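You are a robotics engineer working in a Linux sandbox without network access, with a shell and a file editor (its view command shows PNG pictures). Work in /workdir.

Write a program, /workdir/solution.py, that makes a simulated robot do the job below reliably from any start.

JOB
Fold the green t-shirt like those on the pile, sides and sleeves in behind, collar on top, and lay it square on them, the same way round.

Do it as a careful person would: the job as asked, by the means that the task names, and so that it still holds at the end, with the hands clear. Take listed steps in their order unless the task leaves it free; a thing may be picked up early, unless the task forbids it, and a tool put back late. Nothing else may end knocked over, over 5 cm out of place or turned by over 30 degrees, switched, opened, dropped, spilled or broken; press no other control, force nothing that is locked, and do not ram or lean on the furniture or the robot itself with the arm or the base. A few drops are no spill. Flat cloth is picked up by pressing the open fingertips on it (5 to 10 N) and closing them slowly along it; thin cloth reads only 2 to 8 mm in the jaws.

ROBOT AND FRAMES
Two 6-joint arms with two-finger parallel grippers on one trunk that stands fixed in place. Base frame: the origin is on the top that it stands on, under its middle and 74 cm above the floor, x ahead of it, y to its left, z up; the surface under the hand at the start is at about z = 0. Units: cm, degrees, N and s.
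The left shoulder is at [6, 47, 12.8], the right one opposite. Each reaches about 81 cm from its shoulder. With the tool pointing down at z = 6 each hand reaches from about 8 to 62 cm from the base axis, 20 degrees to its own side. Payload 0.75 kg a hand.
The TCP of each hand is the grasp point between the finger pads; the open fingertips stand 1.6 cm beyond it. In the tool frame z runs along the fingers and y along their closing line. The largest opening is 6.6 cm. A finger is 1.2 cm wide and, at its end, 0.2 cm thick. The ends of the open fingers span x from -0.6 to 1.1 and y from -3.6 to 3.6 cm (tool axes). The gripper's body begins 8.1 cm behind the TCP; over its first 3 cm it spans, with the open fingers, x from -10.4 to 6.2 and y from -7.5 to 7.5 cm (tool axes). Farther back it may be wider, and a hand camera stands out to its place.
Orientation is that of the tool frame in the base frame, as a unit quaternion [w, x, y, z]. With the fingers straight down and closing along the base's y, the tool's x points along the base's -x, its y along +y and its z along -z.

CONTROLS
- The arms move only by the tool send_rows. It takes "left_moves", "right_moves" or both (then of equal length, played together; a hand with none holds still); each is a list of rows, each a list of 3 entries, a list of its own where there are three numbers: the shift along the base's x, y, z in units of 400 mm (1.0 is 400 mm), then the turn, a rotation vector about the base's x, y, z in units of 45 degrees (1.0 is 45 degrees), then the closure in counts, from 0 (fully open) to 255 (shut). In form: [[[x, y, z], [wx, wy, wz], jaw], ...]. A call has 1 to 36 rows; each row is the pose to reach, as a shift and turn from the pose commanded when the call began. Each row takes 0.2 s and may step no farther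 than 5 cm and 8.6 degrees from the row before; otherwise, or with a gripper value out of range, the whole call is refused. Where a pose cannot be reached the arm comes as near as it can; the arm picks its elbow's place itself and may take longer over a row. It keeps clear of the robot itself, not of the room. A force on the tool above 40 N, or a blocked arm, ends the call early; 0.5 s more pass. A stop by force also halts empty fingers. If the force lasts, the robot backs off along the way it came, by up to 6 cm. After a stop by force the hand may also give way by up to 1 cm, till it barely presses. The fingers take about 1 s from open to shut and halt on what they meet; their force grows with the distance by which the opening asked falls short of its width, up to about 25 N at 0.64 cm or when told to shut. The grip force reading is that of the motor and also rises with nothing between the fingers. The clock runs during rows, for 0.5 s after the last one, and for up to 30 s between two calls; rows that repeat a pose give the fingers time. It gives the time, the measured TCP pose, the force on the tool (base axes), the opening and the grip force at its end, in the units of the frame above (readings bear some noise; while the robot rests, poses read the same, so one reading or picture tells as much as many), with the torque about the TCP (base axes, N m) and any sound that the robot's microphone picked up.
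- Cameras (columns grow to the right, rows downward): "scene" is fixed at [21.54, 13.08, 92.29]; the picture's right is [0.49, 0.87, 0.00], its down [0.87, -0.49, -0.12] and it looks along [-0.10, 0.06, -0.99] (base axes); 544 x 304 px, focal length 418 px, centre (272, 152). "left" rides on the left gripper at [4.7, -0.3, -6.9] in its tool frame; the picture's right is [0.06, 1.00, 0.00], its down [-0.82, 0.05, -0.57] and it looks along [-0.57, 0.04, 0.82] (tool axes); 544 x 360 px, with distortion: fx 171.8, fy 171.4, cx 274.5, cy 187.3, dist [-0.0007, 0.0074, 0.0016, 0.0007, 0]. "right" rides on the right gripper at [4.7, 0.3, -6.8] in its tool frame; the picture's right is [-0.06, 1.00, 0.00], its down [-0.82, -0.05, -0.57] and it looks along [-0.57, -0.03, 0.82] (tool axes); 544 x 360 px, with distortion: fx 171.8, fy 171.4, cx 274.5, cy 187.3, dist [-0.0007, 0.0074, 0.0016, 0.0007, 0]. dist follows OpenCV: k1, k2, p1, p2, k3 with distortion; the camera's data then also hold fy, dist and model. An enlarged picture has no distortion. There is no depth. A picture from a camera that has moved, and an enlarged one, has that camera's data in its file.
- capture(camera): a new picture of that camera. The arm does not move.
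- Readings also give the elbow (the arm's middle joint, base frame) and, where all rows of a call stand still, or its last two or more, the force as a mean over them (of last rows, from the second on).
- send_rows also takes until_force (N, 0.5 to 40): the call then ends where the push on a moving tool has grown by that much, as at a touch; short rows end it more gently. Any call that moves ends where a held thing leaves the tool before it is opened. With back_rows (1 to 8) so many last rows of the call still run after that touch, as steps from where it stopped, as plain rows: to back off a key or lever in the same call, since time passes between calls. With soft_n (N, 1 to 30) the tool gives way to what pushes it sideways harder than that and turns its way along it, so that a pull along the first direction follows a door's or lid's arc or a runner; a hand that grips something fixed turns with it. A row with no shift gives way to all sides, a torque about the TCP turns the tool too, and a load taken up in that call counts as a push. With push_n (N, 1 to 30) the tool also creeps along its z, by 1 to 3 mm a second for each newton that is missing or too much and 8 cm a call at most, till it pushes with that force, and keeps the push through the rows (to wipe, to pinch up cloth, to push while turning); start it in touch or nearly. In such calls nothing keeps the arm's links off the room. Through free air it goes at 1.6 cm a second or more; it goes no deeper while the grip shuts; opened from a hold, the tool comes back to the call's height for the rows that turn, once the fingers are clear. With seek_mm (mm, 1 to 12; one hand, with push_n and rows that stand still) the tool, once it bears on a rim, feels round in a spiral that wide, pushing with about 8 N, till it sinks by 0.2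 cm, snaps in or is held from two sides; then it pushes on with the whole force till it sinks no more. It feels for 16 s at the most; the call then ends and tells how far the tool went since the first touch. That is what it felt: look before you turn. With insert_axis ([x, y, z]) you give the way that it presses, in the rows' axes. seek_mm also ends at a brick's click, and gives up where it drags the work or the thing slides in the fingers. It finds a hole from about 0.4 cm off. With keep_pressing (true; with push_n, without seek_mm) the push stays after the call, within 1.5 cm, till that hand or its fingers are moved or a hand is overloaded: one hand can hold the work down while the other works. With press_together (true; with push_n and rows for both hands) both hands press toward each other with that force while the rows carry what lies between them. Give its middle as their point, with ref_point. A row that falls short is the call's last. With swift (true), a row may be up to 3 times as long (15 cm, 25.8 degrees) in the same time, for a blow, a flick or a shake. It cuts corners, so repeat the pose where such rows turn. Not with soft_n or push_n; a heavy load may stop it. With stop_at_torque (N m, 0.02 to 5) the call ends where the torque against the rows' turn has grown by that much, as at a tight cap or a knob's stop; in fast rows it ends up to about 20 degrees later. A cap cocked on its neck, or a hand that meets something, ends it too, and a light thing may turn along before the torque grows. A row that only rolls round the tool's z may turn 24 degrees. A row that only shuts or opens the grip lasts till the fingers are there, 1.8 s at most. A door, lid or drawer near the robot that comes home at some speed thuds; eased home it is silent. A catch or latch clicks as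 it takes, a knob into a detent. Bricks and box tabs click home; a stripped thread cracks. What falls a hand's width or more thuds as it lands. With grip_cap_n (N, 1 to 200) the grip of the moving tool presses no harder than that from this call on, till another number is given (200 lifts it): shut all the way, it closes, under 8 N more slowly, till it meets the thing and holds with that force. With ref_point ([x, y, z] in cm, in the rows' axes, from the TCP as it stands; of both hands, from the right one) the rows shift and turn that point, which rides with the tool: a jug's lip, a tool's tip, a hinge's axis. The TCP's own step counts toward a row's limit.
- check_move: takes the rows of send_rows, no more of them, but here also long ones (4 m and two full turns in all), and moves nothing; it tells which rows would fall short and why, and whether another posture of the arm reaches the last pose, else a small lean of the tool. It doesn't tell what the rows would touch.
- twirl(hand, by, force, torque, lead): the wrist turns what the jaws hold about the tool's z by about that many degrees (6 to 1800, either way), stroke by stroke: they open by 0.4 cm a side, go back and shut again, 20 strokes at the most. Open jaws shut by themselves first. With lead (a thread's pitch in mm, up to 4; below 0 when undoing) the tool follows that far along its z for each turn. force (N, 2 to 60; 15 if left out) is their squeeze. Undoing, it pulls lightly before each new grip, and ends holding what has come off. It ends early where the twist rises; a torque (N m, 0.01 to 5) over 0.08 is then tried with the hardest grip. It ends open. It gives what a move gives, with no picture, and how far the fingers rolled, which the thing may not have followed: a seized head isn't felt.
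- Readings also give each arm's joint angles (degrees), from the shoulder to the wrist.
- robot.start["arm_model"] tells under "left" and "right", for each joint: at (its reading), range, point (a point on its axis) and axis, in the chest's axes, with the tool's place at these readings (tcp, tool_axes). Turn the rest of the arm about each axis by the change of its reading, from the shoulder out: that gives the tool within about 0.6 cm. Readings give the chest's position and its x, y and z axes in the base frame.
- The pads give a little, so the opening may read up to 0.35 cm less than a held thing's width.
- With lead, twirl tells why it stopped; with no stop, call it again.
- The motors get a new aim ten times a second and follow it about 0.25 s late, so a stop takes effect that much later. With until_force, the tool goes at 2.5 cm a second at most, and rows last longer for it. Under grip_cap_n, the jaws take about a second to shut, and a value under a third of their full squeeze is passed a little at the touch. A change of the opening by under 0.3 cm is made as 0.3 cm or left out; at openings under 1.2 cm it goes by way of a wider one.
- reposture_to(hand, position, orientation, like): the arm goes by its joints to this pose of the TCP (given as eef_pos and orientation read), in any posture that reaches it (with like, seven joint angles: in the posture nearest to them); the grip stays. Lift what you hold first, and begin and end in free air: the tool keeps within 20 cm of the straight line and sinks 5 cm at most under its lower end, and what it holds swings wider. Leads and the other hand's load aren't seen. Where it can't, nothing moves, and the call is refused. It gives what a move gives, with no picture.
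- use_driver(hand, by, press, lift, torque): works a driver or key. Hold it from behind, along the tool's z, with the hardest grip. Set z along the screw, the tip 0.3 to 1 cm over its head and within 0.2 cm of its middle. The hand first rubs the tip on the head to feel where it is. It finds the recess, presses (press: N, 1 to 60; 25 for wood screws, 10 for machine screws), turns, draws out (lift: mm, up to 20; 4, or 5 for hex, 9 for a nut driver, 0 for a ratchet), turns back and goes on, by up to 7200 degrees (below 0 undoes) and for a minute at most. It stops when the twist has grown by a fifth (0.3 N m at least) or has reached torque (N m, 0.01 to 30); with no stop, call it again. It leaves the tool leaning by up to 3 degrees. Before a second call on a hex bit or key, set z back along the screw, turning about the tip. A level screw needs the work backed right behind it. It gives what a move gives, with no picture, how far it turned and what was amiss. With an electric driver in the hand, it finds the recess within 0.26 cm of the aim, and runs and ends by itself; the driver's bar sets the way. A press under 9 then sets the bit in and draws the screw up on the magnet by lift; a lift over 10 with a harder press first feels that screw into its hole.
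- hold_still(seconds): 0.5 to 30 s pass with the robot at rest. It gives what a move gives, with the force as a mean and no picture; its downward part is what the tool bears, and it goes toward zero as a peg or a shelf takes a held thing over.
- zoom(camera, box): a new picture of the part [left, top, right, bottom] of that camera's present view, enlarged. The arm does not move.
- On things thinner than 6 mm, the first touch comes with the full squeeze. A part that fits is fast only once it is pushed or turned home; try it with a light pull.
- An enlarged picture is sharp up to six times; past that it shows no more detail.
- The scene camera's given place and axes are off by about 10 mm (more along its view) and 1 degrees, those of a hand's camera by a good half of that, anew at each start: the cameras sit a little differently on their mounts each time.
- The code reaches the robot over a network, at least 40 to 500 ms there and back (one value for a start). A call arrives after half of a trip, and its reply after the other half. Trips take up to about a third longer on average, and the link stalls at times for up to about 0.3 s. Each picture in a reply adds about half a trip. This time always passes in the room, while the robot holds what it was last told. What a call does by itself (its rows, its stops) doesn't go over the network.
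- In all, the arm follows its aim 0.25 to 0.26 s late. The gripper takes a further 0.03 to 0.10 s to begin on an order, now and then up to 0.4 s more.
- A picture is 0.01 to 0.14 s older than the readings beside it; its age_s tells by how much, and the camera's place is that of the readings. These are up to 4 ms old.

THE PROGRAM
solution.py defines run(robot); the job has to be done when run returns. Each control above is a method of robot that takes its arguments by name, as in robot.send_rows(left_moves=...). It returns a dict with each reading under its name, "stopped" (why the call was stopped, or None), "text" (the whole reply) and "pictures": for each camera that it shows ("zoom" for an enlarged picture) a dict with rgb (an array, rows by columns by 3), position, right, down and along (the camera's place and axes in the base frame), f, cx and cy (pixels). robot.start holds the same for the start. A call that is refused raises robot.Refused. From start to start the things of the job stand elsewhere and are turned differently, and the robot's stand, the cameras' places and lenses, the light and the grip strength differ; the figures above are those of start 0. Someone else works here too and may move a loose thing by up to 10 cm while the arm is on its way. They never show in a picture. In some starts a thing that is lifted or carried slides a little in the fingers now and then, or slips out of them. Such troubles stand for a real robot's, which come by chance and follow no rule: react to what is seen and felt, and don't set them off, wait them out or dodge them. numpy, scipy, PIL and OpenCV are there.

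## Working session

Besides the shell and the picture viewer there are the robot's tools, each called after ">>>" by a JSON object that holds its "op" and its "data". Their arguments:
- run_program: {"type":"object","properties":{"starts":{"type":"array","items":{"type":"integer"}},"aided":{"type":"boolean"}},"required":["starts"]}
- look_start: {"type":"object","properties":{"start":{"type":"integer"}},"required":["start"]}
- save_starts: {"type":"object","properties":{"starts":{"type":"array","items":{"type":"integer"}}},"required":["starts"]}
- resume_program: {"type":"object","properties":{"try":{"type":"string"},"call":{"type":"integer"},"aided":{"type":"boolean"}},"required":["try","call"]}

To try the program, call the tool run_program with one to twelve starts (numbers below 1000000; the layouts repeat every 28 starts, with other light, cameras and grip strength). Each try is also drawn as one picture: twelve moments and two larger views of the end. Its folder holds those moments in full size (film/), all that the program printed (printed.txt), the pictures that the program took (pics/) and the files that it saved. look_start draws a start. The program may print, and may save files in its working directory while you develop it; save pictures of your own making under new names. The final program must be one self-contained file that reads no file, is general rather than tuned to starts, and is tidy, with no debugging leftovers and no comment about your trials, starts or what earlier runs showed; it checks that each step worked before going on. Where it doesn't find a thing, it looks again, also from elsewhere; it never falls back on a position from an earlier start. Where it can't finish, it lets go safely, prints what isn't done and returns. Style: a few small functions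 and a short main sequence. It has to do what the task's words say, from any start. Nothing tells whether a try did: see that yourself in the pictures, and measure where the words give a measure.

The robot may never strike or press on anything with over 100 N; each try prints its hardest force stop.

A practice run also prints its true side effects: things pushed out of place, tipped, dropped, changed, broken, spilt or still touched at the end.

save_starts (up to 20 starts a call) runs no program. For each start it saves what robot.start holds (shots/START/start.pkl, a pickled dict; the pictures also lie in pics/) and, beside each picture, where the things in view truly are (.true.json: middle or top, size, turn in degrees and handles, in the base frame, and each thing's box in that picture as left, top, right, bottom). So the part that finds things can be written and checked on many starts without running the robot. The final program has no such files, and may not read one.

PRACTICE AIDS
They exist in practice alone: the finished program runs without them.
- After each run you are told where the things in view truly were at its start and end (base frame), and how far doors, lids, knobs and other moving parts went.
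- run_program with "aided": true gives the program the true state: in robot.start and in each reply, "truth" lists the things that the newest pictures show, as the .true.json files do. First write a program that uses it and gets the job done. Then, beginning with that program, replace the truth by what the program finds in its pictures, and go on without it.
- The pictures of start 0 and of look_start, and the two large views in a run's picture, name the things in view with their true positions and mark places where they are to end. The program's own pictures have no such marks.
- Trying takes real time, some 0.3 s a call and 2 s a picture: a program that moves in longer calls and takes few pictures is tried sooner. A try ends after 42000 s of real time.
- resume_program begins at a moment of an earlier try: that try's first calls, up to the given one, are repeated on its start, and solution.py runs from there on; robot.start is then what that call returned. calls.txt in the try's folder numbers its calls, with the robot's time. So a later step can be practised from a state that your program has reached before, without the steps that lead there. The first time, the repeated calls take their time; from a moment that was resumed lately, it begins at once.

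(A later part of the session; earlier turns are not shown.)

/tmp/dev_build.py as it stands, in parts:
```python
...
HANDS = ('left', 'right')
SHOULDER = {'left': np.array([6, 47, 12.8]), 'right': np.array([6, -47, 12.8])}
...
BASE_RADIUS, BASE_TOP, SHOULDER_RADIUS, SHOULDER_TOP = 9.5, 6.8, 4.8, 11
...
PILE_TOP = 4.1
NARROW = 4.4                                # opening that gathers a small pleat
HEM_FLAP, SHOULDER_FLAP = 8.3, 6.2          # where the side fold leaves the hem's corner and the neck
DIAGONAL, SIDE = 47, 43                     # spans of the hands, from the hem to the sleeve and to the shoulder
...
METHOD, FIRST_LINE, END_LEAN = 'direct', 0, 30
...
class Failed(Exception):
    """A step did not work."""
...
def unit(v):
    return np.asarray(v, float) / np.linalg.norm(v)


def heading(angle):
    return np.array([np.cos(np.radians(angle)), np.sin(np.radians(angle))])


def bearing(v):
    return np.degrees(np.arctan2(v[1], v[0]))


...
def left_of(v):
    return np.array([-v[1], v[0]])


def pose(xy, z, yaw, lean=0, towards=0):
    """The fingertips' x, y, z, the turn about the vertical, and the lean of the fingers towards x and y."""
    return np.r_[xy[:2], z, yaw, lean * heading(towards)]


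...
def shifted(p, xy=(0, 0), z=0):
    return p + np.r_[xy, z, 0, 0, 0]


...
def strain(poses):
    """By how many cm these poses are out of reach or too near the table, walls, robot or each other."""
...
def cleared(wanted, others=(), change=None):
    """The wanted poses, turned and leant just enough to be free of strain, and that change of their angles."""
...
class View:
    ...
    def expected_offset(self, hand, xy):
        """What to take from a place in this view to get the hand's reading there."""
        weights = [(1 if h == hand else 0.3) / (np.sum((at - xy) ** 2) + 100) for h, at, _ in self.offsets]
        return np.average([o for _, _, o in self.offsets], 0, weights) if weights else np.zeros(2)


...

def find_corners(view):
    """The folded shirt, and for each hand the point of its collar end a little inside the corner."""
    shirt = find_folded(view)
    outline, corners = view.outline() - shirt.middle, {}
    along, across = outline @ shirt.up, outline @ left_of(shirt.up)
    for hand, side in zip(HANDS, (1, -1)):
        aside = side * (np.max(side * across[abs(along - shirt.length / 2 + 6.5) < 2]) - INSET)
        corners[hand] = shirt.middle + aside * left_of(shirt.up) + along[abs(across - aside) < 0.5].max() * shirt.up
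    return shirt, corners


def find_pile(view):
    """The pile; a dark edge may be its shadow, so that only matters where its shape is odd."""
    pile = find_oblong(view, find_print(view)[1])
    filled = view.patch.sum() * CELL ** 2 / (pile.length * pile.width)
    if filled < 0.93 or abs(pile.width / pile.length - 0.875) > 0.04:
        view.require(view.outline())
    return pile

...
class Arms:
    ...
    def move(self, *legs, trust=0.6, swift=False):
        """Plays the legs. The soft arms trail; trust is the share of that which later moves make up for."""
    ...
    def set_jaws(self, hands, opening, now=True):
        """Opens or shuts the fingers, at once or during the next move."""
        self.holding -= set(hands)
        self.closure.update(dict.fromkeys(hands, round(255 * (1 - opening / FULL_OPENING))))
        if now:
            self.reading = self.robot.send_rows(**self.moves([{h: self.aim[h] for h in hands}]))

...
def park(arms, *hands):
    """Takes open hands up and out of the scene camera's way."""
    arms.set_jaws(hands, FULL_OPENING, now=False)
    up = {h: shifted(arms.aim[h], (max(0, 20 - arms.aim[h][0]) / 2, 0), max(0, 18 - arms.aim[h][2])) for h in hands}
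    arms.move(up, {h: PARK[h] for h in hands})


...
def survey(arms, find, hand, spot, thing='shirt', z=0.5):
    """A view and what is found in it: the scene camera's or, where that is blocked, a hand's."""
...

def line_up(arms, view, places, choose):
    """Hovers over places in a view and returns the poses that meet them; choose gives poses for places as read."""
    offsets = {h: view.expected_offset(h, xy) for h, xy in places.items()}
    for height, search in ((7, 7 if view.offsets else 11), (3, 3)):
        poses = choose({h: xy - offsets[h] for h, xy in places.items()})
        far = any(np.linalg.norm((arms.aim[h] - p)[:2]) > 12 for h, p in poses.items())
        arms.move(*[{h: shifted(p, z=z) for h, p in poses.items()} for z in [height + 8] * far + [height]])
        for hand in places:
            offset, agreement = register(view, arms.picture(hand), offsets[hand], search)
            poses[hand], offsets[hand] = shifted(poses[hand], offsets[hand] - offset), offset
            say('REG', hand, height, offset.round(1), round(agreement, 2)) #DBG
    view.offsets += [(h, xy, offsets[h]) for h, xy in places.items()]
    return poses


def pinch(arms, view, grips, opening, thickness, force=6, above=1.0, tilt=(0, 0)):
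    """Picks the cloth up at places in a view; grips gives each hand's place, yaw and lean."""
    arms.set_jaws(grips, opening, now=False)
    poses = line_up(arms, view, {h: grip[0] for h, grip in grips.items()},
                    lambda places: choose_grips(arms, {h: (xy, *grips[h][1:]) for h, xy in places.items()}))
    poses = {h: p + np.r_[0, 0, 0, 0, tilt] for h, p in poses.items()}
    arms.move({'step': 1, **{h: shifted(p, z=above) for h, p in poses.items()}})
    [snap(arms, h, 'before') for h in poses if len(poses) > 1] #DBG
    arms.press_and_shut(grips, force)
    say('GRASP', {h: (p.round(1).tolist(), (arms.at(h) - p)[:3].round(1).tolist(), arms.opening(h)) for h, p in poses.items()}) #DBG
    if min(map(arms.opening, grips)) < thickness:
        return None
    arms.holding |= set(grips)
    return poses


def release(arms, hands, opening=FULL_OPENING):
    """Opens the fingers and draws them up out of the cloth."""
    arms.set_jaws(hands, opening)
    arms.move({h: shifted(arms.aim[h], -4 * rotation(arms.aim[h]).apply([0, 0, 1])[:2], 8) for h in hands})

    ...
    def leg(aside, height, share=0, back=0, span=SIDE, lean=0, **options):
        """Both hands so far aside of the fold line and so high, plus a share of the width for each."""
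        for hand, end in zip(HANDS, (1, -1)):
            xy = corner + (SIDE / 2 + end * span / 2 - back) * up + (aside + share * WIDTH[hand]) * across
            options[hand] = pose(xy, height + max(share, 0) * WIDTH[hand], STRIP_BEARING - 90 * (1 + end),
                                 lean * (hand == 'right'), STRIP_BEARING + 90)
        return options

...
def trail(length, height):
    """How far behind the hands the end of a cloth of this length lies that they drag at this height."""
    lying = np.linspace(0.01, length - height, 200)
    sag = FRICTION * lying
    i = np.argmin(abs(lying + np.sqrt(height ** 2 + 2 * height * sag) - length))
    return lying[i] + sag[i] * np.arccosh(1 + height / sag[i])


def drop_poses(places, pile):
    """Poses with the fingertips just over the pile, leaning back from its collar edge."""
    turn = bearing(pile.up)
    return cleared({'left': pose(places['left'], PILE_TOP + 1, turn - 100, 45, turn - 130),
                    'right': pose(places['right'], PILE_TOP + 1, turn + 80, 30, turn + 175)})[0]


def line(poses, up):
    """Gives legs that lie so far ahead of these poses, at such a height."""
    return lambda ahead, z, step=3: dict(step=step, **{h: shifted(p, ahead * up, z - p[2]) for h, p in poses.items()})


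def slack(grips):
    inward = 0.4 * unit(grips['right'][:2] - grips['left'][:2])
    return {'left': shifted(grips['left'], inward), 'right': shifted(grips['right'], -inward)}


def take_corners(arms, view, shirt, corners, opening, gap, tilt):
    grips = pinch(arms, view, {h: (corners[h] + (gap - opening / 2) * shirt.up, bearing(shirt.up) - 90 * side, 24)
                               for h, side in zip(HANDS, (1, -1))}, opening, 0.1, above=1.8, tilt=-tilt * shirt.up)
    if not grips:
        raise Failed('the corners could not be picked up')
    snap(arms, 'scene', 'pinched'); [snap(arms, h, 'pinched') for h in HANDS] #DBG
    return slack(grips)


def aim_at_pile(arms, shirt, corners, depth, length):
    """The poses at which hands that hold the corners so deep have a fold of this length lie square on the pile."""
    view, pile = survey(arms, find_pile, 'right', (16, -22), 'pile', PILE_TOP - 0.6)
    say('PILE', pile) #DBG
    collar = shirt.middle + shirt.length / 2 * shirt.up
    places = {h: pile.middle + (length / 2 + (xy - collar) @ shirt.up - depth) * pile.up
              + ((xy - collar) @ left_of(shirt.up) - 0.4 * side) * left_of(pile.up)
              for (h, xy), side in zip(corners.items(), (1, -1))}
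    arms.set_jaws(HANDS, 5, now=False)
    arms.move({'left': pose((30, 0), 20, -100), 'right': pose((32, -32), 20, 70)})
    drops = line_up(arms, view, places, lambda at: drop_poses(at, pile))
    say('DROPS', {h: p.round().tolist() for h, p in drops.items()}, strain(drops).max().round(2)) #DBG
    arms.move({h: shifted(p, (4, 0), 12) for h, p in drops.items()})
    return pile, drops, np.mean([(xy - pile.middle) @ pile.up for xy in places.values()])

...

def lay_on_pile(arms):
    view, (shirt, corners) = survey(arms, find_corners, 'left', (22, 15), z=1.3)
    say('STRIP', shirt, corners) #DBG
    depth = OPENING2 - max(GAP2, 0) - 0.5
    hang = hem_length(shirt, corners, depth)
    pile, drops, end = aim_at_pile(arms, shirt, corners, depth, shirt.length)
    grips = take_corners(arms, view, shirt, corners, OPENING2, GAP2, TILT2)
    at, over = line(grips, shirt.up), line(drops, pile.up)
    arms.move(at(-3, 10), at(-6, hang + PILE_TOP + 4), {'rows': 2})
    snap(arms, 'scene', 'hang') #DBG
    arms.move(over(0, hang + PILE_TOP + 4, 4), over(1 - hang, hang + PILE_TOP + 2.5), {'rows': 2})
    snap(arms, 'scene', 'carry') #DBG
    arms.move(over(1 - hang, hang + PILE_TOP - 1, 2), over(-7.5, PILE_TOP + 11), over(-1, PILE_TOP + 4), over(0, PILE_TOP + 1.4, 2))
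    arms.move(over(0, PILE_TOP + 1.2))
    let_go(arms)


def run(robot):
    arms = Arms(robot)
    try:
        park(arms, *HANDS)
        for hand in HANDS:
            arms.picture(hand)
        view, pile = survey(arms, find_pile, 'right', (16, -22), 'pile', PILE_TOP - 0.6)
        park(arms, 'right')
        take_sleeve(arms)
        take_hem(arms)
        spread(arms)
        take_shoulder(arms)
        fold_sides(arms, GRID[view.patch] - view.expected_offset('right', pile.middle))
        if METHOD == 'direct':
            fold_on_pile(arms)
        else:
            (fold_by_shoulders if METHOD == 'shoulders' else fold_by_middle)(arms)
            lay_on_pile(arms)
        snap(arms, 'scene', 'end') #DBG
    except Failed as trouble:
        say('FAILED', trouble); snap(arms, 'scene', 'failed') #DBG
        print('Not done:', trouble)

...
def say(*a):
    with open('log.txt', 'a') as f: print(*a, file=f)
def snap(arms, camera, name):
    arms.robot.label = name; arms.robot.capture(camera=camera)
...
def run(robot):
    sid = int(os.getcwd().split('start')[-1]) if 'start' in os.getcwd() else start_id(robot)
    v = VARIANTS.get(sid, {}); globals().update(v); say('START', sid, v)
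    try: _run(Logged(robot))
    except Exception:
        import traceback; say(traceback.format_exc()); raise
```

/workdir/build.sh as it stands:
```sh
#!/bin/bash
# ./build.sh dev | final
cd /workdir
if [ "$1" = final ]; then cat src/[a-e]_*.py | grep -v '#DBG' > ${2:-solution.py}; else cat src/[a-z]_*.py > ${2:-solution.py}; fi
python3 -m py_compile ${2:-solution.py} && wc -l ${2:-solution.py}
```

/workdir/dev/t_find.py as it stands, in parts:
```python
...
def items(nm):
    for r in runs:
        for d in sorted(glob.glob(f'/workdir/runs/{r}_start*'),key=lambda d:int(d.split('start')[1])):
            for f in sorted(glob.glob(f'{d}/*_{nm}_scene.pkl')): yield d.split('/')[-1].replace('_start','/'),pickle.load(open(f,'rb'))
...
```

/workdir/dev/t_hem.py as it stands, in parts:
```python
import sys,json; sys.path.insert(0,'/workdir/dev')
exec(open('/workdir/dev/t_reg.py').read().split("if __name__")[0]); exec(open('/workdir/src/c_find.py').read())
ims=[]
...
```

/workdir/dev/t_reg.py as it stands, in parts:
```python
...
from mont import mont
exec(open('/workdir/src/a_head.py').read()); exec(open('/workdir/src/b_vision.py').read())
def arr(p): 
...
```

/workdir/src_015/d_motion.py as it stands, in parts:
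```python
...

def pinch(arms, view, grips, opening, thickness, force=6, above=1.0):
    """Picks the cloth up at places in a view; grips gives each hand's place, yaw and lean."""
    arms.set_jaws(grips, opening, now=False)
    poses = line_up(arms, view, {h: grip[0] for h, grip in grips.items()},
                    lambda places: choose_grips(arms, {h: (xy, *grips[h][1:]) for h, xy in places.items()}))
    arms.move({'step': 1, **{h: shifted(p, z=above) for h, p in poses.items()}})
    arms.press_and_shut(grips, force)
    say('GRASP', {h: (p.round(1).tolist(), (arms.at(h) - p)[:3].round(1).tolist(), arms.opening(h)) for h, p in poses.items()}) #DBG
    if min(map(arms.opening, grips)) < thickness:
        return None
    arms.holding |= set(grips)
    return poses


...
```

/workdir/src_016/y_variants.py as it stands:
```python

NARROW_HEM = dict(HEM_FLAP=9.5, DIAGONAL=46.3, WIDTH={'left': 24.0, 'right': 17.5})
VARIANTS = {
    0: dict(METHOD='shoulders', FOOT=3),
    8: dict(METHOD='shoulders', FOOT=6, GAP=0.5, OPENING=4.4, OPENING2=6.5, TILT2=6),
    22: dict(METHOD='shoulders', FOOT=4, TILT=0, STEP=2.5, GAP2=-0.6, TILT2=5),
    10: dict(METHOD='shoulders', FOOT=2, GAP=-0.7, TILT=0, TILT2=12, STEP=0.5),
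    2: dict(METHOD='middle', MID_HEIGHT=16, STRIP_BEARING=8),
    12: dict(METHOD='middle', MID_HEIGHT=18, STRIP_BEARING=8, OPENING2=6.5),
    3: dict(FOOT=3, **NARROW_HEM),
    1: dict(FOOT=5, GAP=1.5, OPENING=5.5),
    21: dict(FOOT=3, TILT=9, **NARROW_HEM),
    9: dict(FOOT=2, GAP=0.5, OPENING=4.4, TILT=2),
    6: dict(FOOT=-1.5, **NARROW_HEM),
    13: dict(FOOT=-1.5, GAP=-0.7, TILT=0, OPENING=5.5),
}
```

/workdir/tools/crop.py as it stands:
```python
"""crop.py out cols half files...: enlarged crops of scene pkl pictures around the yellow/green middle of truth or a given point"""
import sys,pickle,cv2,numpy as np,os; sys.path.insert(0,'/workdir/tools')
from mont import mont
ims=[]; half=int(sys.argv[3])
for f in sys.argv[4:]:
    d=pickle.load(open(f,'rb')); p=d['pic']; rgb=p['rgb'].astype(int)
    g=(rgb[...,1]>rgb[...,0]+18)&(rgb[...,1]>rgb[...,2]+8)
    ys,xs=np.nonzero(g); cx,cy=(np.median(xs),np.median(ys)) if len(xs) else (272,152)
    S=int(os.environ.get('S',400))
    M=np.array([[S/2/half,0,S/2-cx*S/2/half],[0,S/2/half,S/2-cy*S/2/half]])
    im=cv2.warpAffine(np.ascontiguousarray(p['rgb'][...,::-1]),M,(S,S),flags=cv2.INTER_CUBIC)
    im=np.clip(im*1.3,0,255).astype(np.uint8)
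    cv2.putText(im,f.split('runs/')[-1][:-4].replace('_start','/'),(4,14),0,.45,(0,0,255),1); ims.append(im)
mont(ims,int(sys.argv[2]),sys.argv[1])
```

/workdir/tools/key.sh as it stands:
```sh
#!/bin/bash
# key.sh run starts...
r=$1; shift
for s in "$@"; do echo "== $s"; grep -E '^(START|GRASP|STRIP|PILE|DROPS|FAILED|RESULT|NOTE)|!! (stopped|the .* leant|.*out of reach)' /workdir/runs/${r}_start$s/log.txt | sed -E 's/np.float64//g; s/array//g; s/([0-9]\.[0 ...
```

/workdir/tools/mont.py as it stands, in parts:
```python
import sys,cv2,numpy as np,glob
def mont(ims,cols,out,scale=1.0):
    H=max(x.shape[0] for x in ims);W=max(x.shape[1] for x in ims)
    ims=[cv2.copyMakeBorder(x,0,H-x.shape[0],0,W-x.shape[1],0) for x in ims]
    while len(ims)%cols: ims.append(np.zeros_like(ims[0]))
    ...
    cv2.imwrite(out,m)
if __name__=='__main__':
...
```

View /workdir/view/a.png

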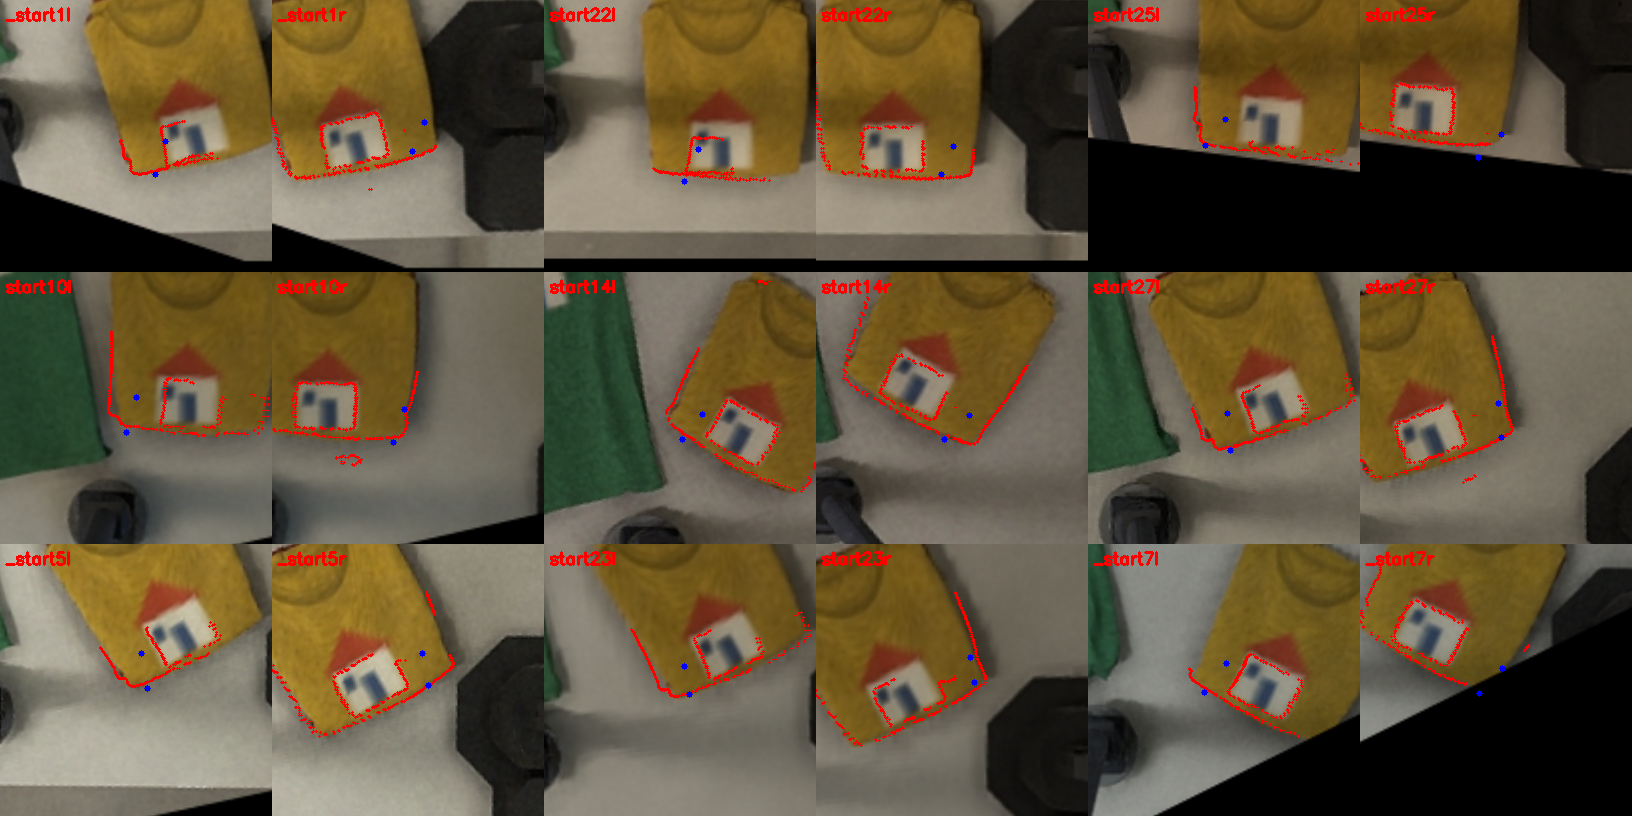

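```bash
cd /workdir; python3 - <<'E'
p='src/a_head.py'; s=open(p).read()
a=s.index("HEM_FLAP, SHOULDER_FLAP"); b=s.index("PARK = ")
s=s[:a]+'''HEM_FLAP, SHOULDER_FLAP = 8.5, 6.5          # where the side fold leaves the hem's corner and the neck
DIAGONAL, SIDE = 47, 43                     # spans of the hands, from the hem to the sleeve and to the shoulder
WIDTH = {'left': 23.8, 'right': 19.5}       # cloth between the side folds, at the shoulders and the hem
STRIP_BEARING, STRIP_X, STRIP_Y = 6, 10.5, 4
SHIRT_LENGTH, FOLD_AT = 46.7, 24.7          # all of the shirt, and its part above the cross fold
FOLD_BACK = 11                              # the fingertips end this far behind the pile's middle
FRICTION = 0.6
FIRST_LINE, END_LEAN = 0, 30
WIDE, INSET, FOOT, LOW, RIDE, STEER, PEEL_X = 5.5, 2.3, 0.5, 15, 15, 0, 46
'''+s[b:]
open(p,'w').write(s)

p='src/c_find.py'; s=open(p).read()
a=s.index("def find_corners"); b=s.index("def find_pile")
s=s[:a]+s[b:]
open(p,'w').write(s)

p='src/d_motion.py'; s=open(p).read()
s=s.replace("force=6, above=1.0, tilt=(0, 0)):","force=6, above=1.0):")
s=s.replace("""    poses = {h: p + np.r_[0, 0, 0, 0, tilt] for h, p in poses.items()}
""","").replace("""    [snap(arms, h, 'before') for h in poses if len(poses) > 1] #DBG
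""","")
s=s.replace("def line_up(arms, view, places, choose):","def line_up(arms, view, places, choose, heights=(7, 3)):")
s=s.replace("for height, search in ((7, 7 if view.offsets else 11), (3, 3)):","for height, search in zip(heights, (7 if view.offsets else 11, 3)):")
open(p,'w').write(s)

p='src/e_steps.py'; s=open(p).read()
a=s.index("def drop_poses"); b=s.index("def run(robot)")
s=s[:a]+'''def drop_poses(places, pile):
    """Poses with the fingertips just over the pile, the left hand reaching round the robot's post."""
    turn = bearing(pile.up)
    return cleared({'left': pose(places['left'], PILE_TOP + 1, turn - 102, 38, turn - 105),
                    'right': pose(places['right'], PILE_TOP + 1, turn + 80, 22, turn + 180)})[0]


def line(poses, up):
    """Gives legs that lie so far ahead of these poses and so much higher."""
    return lambda ahead, z, step=3: dict(step=step, **{h: shifted(p, ahead * up, z) for h, p in poses.items()})


def turned(leg, angle):
    """The same leg with both hands turned about their middle."""
    middle, turn = np.mean([leg[h][:2] for h in HANDS], 0), np.array([heading(angle), heading(angle + 90)])
    return dict(leg, **{h: np.r_[middle + (leg[h][:2] - middle) @ turn, leg[h][2], leg[h][3] + angle, leg[h][4:] @ turn] for h in HANDS})


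def apart(poses, span, across):
    """These poses moved so that the left hand is span cm across from the right one."""
    middle = np.mean([p[:2] for p in poses.values()], 0)
    return {h: np.r_[middle + side * span / 2 * across, poses[h][2:]] for h, side in zip(HANDS, (1, -1))}


def carry(arms, grips, drops, strip, pile):
    """Lifts the middle of the strip, rolls the hem half under and draws both halves onto the pile.

    Their ends stay on the ground all the way, as the side folds would spring open in the air.
    """
    hang = SHIRT_LENGTH - FOLD_AT - WIDE / 2
    at, over = line(grips, strip.up), line(drops, pile.up)
    out, front = PEEL_X - np.mean([p[0] for p in grips.values()]), FOLD_BACK + pile.length / 2 + 2
    arms.move(at(0.35 * out, 9), at(out, hang - max(FOOT, 3)), trust=1)
    arms.move(at(out - 2, hang - max(FOOT, 2.5)), trust=0.5)
    snap(arms, 'scene', 'lifted') #DBG
    arms.move(at(out - 6, hang - FOOT, 4.6), at(out - 10, hang - FOOT, 4.6), at(out - 14, LOW), trust=0)
    snap(arms, 'scene', 'flipped') #DBG
    start, goal = at(out - 14, LOW), over(front, LOW - PILE_TOP - 1)
    way = [dict(step=3, **{h: start[h] + share * (goal[h] - start[h]) for h in HANDS}) for share in (0.3, 0.7, 1)]
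    arms.move(*[turned(leg, share * STEER) for leg, share in zip(way, (1, 1, 0))], trust=0.5)
    snap(arms, 'scene', 'front') #DBG
    arms.move(over(front - 9, RIDE - 1), over(hang - trail(hang, RIDE), RIDE - 1), trust=0.3)
    snap(arms, 'scene', 'ride') #DBG
    arms.move(over(hang + 0.5 - trail(hang, 8), 7), over(0.5, 1.5), over(0, 0.5, 2), trust=0.8)
    arms.move(over(0, 0.5))


def lay_on_pile(arms):
    strip_view, strip = survey(arms, find_folded, 'left', (30, 15), z=1)
    say('STRIP', strip) #DBG
    pile_view, pile = survey(arms, find_pile, 'right', (16, -22), 'pile', PILE_TOP - 0.6)
    say('PILE', pile) #DBG
    half = strip.width / 2 - INSET
    fold = strip.middle + (0.5 - FOLD_AT / SHIRT_LENGTH) * strip.length * strip.up
    end = pile.middle - FOLD_BACK * pile.up - pile_view.expected_offset('right', pile.middle)
    room = next(r for r in np.arange(half, 0, -0.25)
                if np.linalg.norm(end - r * left_of(pile.up) - SHOULDER['right'][:2]) > BASE_RADIUS + 5)
    sides = {'left': half, 'right': -room}
    arms.set_jaws(HANDS, WIDE, now=False)
    arms.move({'left': pose((26, -2), 20, -100), 'right': pose((28, -32), 20, 70)})
    drops = line_up(arms, pile_view, {h: pile.middle - 3 * pile.up + s * left_of(pile.up) for h, s in sides.items()},
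                    lambda places: drop_poses(places, pile), [7])
    say('DROPS', {h: p.round(1).tolist() for h, p in drops.items()}, sides, strain(drops).max().round(2)) #DBG
    arms.move({h: shifted(p, (8, 0), 12) for h, p in drops.items()})
    grips = pinch(arms, strip_view, {h: (fold + s * left_of(strip.up), bearing(strip.up) - 90 * np.sign(s), 28)
                                     for h, s in sides.items()}, WIDE, 0.1, above=1.5)
    if not grips:
        raise Failed('the strip could not be picked up')
    grips = {h: np.r_[p[:2], arms.at(h)[2] - 0.4, p[3:]] for h, p in grips.items()}
    across = (grips['left'] - grips['right'])[:2]
    span = np.linalg.norm(across) - 0.8
    drops = {h: shifted(p, (3 - FOLD_BACK) * pile.up) for h, p in apart(drops, span, left_of(pile.up)).items()}
    carry(arms, apart(grips, span, unit(across)), drops, strip, pile)
    snap(arms, 'scene', 'placed') #DBG
    release(arms, HANDS, 3)
    arms.move({h: shifted(arms.aim[h], (14, 0), 7) for h in HANDS},
              {'left': pose((30, 14), 26, -60), 'right': pose((36, -38), 24, 40)})
    park(arms, *HANDS)


'''+s[b:]
a=s.index("        if METHOD == 'direct'"); b=s.index("        snap(arms, 'scene', 'end')")
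s=s[:a]+"        lay_on_pile(arms)\n"+s[b:]
open(p,'w').write(s)
open('src/y_variants.py','w').write('''
NARROW_HEM = dict(HEM_FLAP=9.5, DIAGONAL=46.3, WIDTH={'left': 23.8, 'right': 17})
VARIANTS = {
    2: dict(FOOT=0.5),
    12: dict(FOOT=1.5, LOW=13, **NARROW_HEM),
    3: dict(FOOT=-0.5, **NARROW_HEM),
    22: dict(FOOT=0.5, STEER=45, **NARROW_HEM),
    9: dict(FOOT=1.5, STEER=45),
    8: dict(FOOT=0.5, LOW=16.5, **NARROW_HEM),
    14: dict(FOOT=0.5, STEER=30, FOLD_AT=25.3),
    5: dict(FOOT=4, STEER=45),
    13: dict(FOOT=4, **NARROW_HEM),
    1: dict(FOOT=0.5, LOW=12, RIDE=13, FOLD_AT=25.3, **NARROW_HEM),
    27: dict(FOOT=1, RIDE=16.5),
    6: dict(FOOT=4, LOW=16, STEER=60, **NARROW_HEM),
}
''')
E
./build.sh dev /tmp/dev_build.py; python3 dev/dry.py 2,12,3,22,9,8,14,5,13,1,27,6,25,10,11 2>&1 | grep -v DROPS| cut -c1-220
```

```text
883 /tmp/dev_build.py
2 sim time 122 cpu 3.3
12 sim time 123 cpu 2.4
3 sim time 123 cpu 2.8
22 sim time 129 cpu 3.1
9 sim time 125 cpu 2.9
8 sim time 124 cpu 2.9
14 sim time 124 cpu 2.6
5 sim time 124 cpu 2.8
13 sim time 123 cpu 2.4
1 sim time 127 cpu 2.7
     layonpile.carry 0.9 {'l': [-7, -22, 6, -97, -39, -30], 'r': [-3, -34, 6, 65, -38, -2]}
27 sim time 121 cpu 3.3
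6 sim time 126 cpu 3.3
25 sim time 130 cpu 4.3
     layonpile.carry 0.8 {'l': [-9, -16, 6, -117, -46, -13], 'r': [-10, -30, 6, 76, -13, 28]}
10 sim time 120 cpu 4.1
11 sim time 126 cpu 5.6
     layonpile.carry 0.9 {'l': [11, -29, 6, -42, 3, -49], 'r': [21, -38, 6, 128, -24, -7]}
```

```bash
cd /workdir; ./build.sh dev
```

```text
883 solution.py
```

>>> {"op": "run_program", "data": {"starts": [2,12,3,22,9,8,14,5,13,1,27,6], "aided": true}}

```text
start 2: the program ran to its end; ended at 143 s after 82 calls; force stops 0; side effects: none; picture: runs/017_start2/film.png
truly, at the start (base frame, cm): green t-shirt middle [15.2, 17.7, 2.6], its own corners (two of the hem, then the upper outer ends) [[17.6, 12.2, 0.6], [12.8, 14.8, 0.2], [18.5, 18.7, 0.1], [0.6, 17.4, 0.7]], the middle of its top edge [11.3, 21.6, 0.2], 20% lying open; folded yellow t-shirt middle [13.8, -23.0, 3.1], turned -80.0 degrees; folded red t-shirt middle [15.1, -22.9, 1.0], turned -83.0 degrees
truly, at the end (base frame, cm): green t-shirt middle [12.7, -25.7, 4.9], its own corners (two of the hem, then the upper outer ends) [[21.8, -21.1, 4.9], [20.6, -27.7, 5.2], [20.3, -25.4, 5.5], [20.2, -27.2, 5.4]], the middle of its top edge [24.2, -24.7, 2.2], 30% lying open; folded red t-shirt middle [15.1, -22.9, 1.0], turned -83.0 degrees; folded yellow t-shirt middle [9.0, -23.0, 3.1], turned -94.0 degrees

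start 12: the program ran to its end; ended at 155 s after 82 calls; force stops 0; side effects: none; picture: runs/017_start12/film.png
truly, at the start (base frame, cm): green t-shirt middle [20.7, 11.2, 2.6], its own corners (two of the hem, then the upper outer ends) [[25.1, 7.0, 0.6], [19.7, 7.6, 0.2], [23.4, 13.4, 0.1], [7.4, 5.1, 0.7]], the middle of its top edge [15.6, 13.3, 0.2], 20% lying open; folded yellow t-shirt middle [20.1, -22.4, 3.1], turned -73.0 degrees; folded red t-shirt middle [21.5, -22.1, 1.0], turned -75.0 degrees
truly, at the end (base frame, cm): green t-shirt middle [19.7, -24.5, 5.3], its own corners (two of the hem, then the upper outer ends) [[28.5, -19.1, 5.0], [29.8, -27.1, 5.0], [26.6, -21.7, 5.5], [26.8, -27.0, 6.0]], the middle of its top edge [32.3, -22.3, 4.3], 29% lying open; folded yellow t-shirt middle [20.1, -22.4, 3.1], turned -73.0 degrees; folded red t-shirt middle [21.5, -22.1, 1.0], turned -75.0 degrees

start 3: the program ran to its end; ended at 155 s after 82 calls; force stops 0; side effects: none; picture: runs/017_start3/film.png
truly, at the start (base frame, cm): green t-shirt middle [20.1, 19.0, 2.6], its own corners (two of the hem, then the upper outer ends) [[23.3, 13.9, 0.6], [18.2, 15.8, 0.2], [23.3, 20.5, 0.1], [5.7, 16.5, 0.7]], the middle of its top edge [15.7, 22.3, 0.2], 20% lying open; folded yellow t-shirt middle [13.9, -25.1, 3.1], turned -90.0 degrees; folded red t-shirt middle [14.8, -26.0, 1.0], turned -93.0 degrees
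truly, at the end (base frame, cm): green t-shirt middle [11.8, -25.7, 5.4], its own corners (two of the hem, then the upper outer ends) [[21.6, -21.0, 5.0], [20.1, -26.4, 5.5], [19.3, -24.1, 5.4], [19.2, -27.9, 5.9]], the middle of its top edge [24.9, -26.8, 4.3], 30% lying open; folded yellow t-shirt middle [13.9, -25.1, 3.1], turned -90.0 degrees; folded red t-shirt middle [14.8, -25.9, 1.0], turned -93.0 degrees

start 22: the program ran to its end; ended at 154 s after 82 calls; force stops 0; side effects: child tee is still touched; picture: runs/017_start22/film.png
truly, at the start (base frame, cm): green t-shirt middle [17.1, 15.3, 2.6], its own corners (two of the hem, then the upper outer ends) [[19.0, 9.6, 0.6], [14.5, 12.6, 0.2], [20.5, 16.1, 0.1], [2.5, 16.2, 0.7]], the middle of its top edge [13.6, 19.6, 0.2], 21% lying open; folded yellow t-shirt middle [4.8, -24.3, 3.1], turned -90.0 degrees; folded red t-shirt middle [5.8, -25.1, 1.0], turned -92.0 degrees
truly, at the end (base frame, cm): green t-shirt middle [6.3, -25.9, 5.6], its own corners (two of the hem, then the upper outer ends) [[17.9, -20.6, 3.1], [14.7, -33.0, 4.4], [11.8, -29.2, 6.5], [13.2, -29.1, 5.9]], the middle of its top edge [17.2, -28.3, 2.7], 29% lying open; folded red t-shirt middle [5.8, -25.1, 1.0], turned -92.0 degrees

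start 9: the program ran to its end; ended at 151 s after 82 calls; force stops 0; side effects: child tee is still touched; picture: runs/017_start9/film.png
truly, at the start (base frame, cm): green t-shirt middle [15.3, 11.5, 2.6], its own corners (two of the hem, then the upper outer ends) [[15.1, 5.5, 0.6], [12.0, 9.9, 0.2], [18.8, 11.0, 0.1], [2.0, 17.4, 0.7]], the middle of its top edge [13.5, 16.7, 0.2], 21% lying open; folded yellow t-shirt middle [11.1, -21.7, 3.1], turned -109.0 degrees
truly, at the end (base frame, cm): green t-shirt middle [9.4, -22.6, 5.1], its own corners (two of the hem, then the upper outer ends) [[19.4, -20.8, 5.0], [17.1, -28.5, 5.3], [14.2, -30.4, 4.8], [13.8, -27.4, 6.6]], the middle of its top edge [21.2, -27.4, 4.3], 32% lying open; folded yellow t-shirt middle [11.0, -21.7, 3.1], turned -109.0 degrees; folded red t-shirt middle [11.7, -22.7, 1.0], turned -112.0 degrees

start 8: the program ran to its end; ended at 115 s after 57 calls; force stops 0; side effects: child tee is still touched; picture: runs/017_start8/film.png
truly, at the start (base frame, cm): green t-shirt middle [23.6, 18.2, 2.6], its own corners (two of the hem, then the upper outer ends) [[24.8, 12.4, 0.6], [20.7, 15.8, 0.2], [27.0, 18.6, 0.1], [9.2, 20.8, 0.7]], the middle of its top edge [20.5, 22.9, 0.2], 20% lying open; folded yellow t-shirt middle [20.5, -24.1, 3.1], turned -93.0 degrees; folded red t-shirt middle [21.4, -25.3, 1.0], turned -96.0 degrees
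truly, at the end (base frame, cm): green t-shirt middle [21.5, 11.7, 4.3], its own corners (two of the hem, then the upper outer ends) [[31.7, 8.3, 0.8], [5.3, 11.6, 12.4], [21.6, 3.5, 0.1], [30.0, 31.2, 0.8]], the middle of its top edge [36.6, 9.0, 1.1], 27% lying open; folded yellow t-shirt middle [20.5, -24.1, 3.1], turned -93.0 degrees; folded red t-shirt middle [21.4, -25.3, 1.0], turned -96.0 degrees
the hem does not lie flat
the hem does not lie flat
Not done: the cloth slipped from the fingers

start 14: the program ran to its end; ended at 98 s after 56 calls; force stops 0; side effects: none; picture: runs/017_start14/film.png
truly, at the start (base frame, cm): green t-shirt middle [23.1, 14.1, 2.6], its own corners (two of the hem, then the upper outer ends) [[23.2, 8.2, 0.6], [19.8, 12.4, 0.2], [26.6, 13.8, 0.1], [9.5, 19.4, 0.7]], the middle of its top edge [21.0, 19.3, 0.2], 20% lying open; folded yellow t-shirt middle [21.9, -15.9, 3.1], turned -119.0 degrees; folded red t-shirt middle [22.4, -16.6, 1.0], turned -122.0 degrees
truly, at the end (base frame, cm): green t-shirt middle [32.4, 14.8, 0.7], its own corners (two of the hem, then the upper outer ends) [[6.6, 14.8, 0.2], [9.0, 8.0, 0.2], [46.2, 18.7, 0.4], [44.2, 11.7, 0.1]], the middle of its top edge [53.6, 18.7, 0.2], 54% lying open; folded yellow t-shirt middle [21.9, -15.9, 3.1], turned -119.0 degrees; folded red t-shirt middle [22.4, -16.6, 1.0], turned -122.0 degrees
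Not done: the shirt is partly hidden

start 5: the program ran to its end; ended at 132 s after 82 calls; force stops 0; side effects: child tee is still touched; picture: runs/017_start5/film.png
truly, at the start (base frame, cm): green t-shirt middle [22.3, 19.6, 2.6], its own corners (two of the hem, then the upper outer ends) [[24.4, 14.0, 0.6], [19.8, 16.9, 0.2], [25.7, 20.5, 0.1], [7.7, 20.0, 0.7]], the middle of its top edge [18.6, 23.8, 0.2], 20% lying open; folded yellow t-shirt middle [17.0, -21.8, 3.1], turned -61.0 degrees; folded red t-shirt middle [18.3, -21.9, 1.0], turned -63.0 degrees
truly, at the end (base frame, cm): green t-shirt middle [15.9, -25.3, 5.1], its own corners (two of the hem, then the upper outer ends) [[24.0, -17.3, 4.9], [25.5, -27.9, 5.0], [21.2, -21.7, 5.1], [21.8, -27.4, 4.7]], the middle of its top edge [28.0, -19.9, 4.3], 30% lying open; folded yellow t-shirt middle [17.0, -21.8, 3.1], turned -61.0 degrees; folded red t-shirt middle [18.3, -21.9, 1.0], turned -63.0 degrees

start 13: the program ran to its end; ended at 153 s after 82 calls; force stops 0; side effects: none; picture: runs/017_start13/film.png
truly, at the start (base frame, cm): green t-shirt middle [17.0, 16.8, 2.6], its own corners (two of the hem, then the upper outer ends) [[20.4, 11.9, 0.6], [15.2, 13.5, 0.2], [20.1, 18.5, 0.1], [2.7, 13.7, 0.7]], the middle of its top edge [12.4, 20.0, 0.2], 20% lying open; folded yellow t-shirt middle [11.4, -22.2, 3.1], turned -80.0 degrees; folded red t-shirt middle [12.8, -22.0, 1.0], turned -82.0 degrees
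truly, at the end (base frame, cm): green t-shirt middle [10.5, -24.1, 5.3], its own corners (two of the hem, then the upper outer ends) [[19.4, -16.2, 4.7], [17.8, -24.8, 5.3], [18.2, -24.0, 5.7], [17.4, -27.2, 5.2]], the middle of its top edge [24.1, -24.0, 4.2], 30% lying open; folded yellow t-shirt middle [11.4, -22.2, 3.1], turned -80.0 degrees; folded red t-shirt middle [12.8, -22.0, 1.0], turned -82.0 degrees

start 1: the program ran to its end; ended at 150 s after 84 calls; force stops 0; side effects: none; picture: runs/017_start1/film.png
truly, at the start (base frame, cm): green t-shirt middle [12.4, 19.2, 2.6], its own corners (two of the hem, then the upper outer ends) [[15.8, 14.4, 0.6], [10.7, 15.9, 0.2], [15.4, 20.9, 0.1], [-1.8, 15.9, 0.7]], the middle of its top edge [7.7, 22.3, 0.2], 20% lying open; folded yellow t-shirt middle [6.1, -25.1, 3.1], turned -77.0 degrees; folded red t-shirt middle [7.4, -25.0, 1.0], turned -80.0 degrees
truly, at the end (base frame, cm): green t-shirt middle [4.5, -26.0, 5.3], its own corners (two of the hem, then the upper outer ends) [[11.3, -19.3, 4.7], [12.2, -26.8, 5.1], [10.8, -20.1, 5.5], [10.0, -28.4, 5.4]], the middle of its top edge [17.8, -21.9, 4.2], 30% lying open; folded yellow t-shirt middle [6.1, -25.1, 3.1], turned -77.0 degrees; folded red t-shirt middle [7.4, -25.0, 1.0], turned -80.0 degrees

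start 27: the program ran to its end; ended at 114 s after 51 calls; force stops 0; side effects: child tee is still touched; picture: runs/017_start27/film.png
truly, at the start (base frame, cm): green t-shirt middle [12.5, 18.4, 2.6], its own corners (two of the hem, then the upper outer ends) [[12.4, 12.4, 0.6], [9.2, 16.7, 0.2], [16.0, 18.0, 0.1], [-0.9, 24.2, 0.7]], the middle of its top edge [10.6, 23.6, 0.2], 20% lying open; folded yellow t-shirt middle [22.2, -13.9, 3.1], turned -70.0 degrees; folded red t-shirt middle [23.5, -13.8, 1.0], turned -72.0 degrees
truly, at the end (base frame, cm): green t-shirt middle [14.4, 9.7, 10.8], its own corners (two of the hem, then the upper outer ends) [[11.3, 9.9, 3.6], [5.4, 7.9, 19.4], [9.6, 5.2, 0.2], [21.4, 10.4, 0.1]], the middle of its top edge [24.6, 10.2, 0.3], 16% lying open; folded yellow t-shirt middle [22.2, -13.9, 3.1], turned -70.0 degrees; folded red t-shirt middle [23.5, -13.8, 1.0], turned -72.0 degrees
the hem does not lie flat
the hem does not lie flat
Not done: the cloth slipped from the fingers

start 6: the program ran to its end; ended at 148 s after 82 calls; force stops 0; side effects: none; picture: runs/017_start6/film.png
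truly, at the start (base frame, cm): green t-shirt middle [20.8, 15.9, 2.6], its own corners (two of the hem, then the upper outer ends) [[20.9, 10.0, 0.6], [17.5, 14.2, 0.2], [24.3, 15.6, 0.1], [7.2, 21.2, 0.7]], the middle of its top edge [18.7, 21.1, 0.2], 21% lying open; folded yellow t-shirt middle [16.4, -23.8, 3.1], turned -106.0 degrees; folded red t-shirt middle [17.2, -25.0, 1.0], turned -108.0 degrees
truly, at the end (base frame, cm): green t-shirt middle [15.1, -25.0, 5.5], its own corners (two of the hem, then the upper outer ends) [[25.2, -24.6, 5.4], [20.8, -30.5, 5.3], [23.3, -27.4, 4.8], [18.9, -30.9, 6.2]], the middle of its top edge [27.1, -28.8, 3.9], 29% lying open; folded yellow t-shirt middle [15.9, -23.6, 3.1], turned -106.0 degrees; folded red t-shirt middle [16.6, -24.8, 1.0], turned -109.0 degrees
```

```bash
cd /workdir; F=""; for s in 2 12 3 22 9 5 13 1 6; do F="$F $(ls runs/017_start$s/*_end_scene.pkl)"; done; S=380 python3 tools/crop.py view/a.png 3 85 $F; tools/key.sh 017 2 12 3 22 9 5 13 1 6 | grep -vE '^(PILE|DROPS)' | awk '/^GRASP/ && !/left.*right/ {next} {print}' | sed -E 's/\[[-0-9., ]+\], \[/[/g' | cut -c1-200
```

```text
== 2
START 2 {'FOOT': 0.5}
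STRIP Oblong(middle=([27.48, 13.59]), up=([0.98, 0.15]), length=(46.66), width=(19.89), sticks_out=(1.02))
GRASP {'left': ([0.1, -0.3, 0.1], 0.77), 'right': ([-0.1, 0.2, 0.8], 0.62)}
== 12
START 12 {'FOOT': 1.5, 'LOW': 13, 'HEM_FLAP': 9.5, 'DIAGONAL': 46.3, 'WIDTH': {'left': 23.8, 'right': 17}}
STRIP Oblong(middle=([29.54, 17.25]), up=([0.98, 0.16]), length=(46.90), width=(19.03), sticks_out=(1.03))
GRASP {'left': ([0.2, -0.2, -0.0], 0.7), 'right': ([-0.1, 0.5, 0.4], 0.73)}
== 3
START 3 {'FOOT': -0.5, 'HEM_FLAP': 9.5, 'DIAGONAL': 46.3, 'WIDTH': {'left': 23.8, 'right': 17}}
STRIP Oblong(middle=([31.57, 14.99]), up=([0.98, 0.14]), length=(47.05), width=(19.25), sticks_out=(0.59))
GRASP {'left': ([0.2, -0.1, 0.5], 0.68), 'right': ([0.1, 0.2, 1.1], 0.62)}
== 22
START 22 {'FOOT': 0.5, 'STEER': 45, 'HEM_FLAP': 9.5, 'DIAGONAL': 46.3, 'WIDTH': {'left': 23.8, 'right': 17}}
STRIP Oblong(middle=([29.61, 14.39]), up=([0.99, 0.13]), length=(46.57), width=(20.11), sticks_out=(1.05))
GRASP {'left': ([0.3, -0.2, -0.4], 0.22), 'right': ([0.2, 0.4, -0.5], 0.74)}
== 9
START 9 {'FOOT': 1.5, 'STEER': 45}
STRIP Oblong(middle=([31.67 , 12.03]), up=([0.98, 0.17]), length=(47.81), width=(20.86), sticks_out=(1.55))
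GRASP {'left': ([0.3, -0.2, 0.1], 0.61), 'right': ([0.4, 0.3, 0.1], 0.6)}
== 5
START 5 {'FOOT': 4, 'STEER': 45}
STRIP Oblong(middle=([32.76, 14.31]), up=([0.99, 0.13]), length=(48.14), width=(20.58), sticks_out=(0.69))
GRASP {'left': ([0.2, -0.1, 0.6], 0.64), 'right': ([0.2, 0.4, 0.3], 0.56)}
== 13
START 13 {'FOOT': 4, 'HEM_FLAP': 9.5, 'DIAGONAL': 46.3, 'WIDTH': {'left': 23.8, 'right': 17}}
STRIP Oblong(middle=([31.69, 17.06]), up=([0.98 , 0.16]), length=(48.20), width=(20.53), sticks_out=(1.20))
GRASP {'left': ([0.1, -0.2, -0.1], 0.76), 'right': ([0.1, 0.4, -0.3], 0.64)}
== 1
START 1 {'FOOT': 0.5, 'LOW': 12, 'RIDE': 13, 'FOLD_AT': 25.3, 'HEM_FLAP': 9.5, 'DIAGONAL': 46.3, 'WIDTH': {'left': 23.8, 'right': 17}}
STRIP Oblong(middle=([27.64, 14.42]), up=([0.98, 0.16]), length=(46.18), width=(18.70), sticks_out=(1.25))
GRASP {'left': ([0.2, -0.1, 0.0], 0.67), 'right': ([-0.0, 0.4, 0.5], 0.79)}
== 6
START 6 {'FOOT': 4, 'LOW': 16, 'STEER': 60, 'HEM_FLAP': 9.5, 'DIAGONAL': 46.3, 'WIDTH': {'left': 23.8, 'right': 17}}
STRIP Oblong(middle=([30.99, 13.81]), up=([0.98, 0.16]), length=(46.64), width=(19.36), sticks_out=(1.27))
GRASP {'left': ([0.3, 0.1, 0.5], 0.62), 'right': ([-0.2, 0.4, -0.4], 0.62)}
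```

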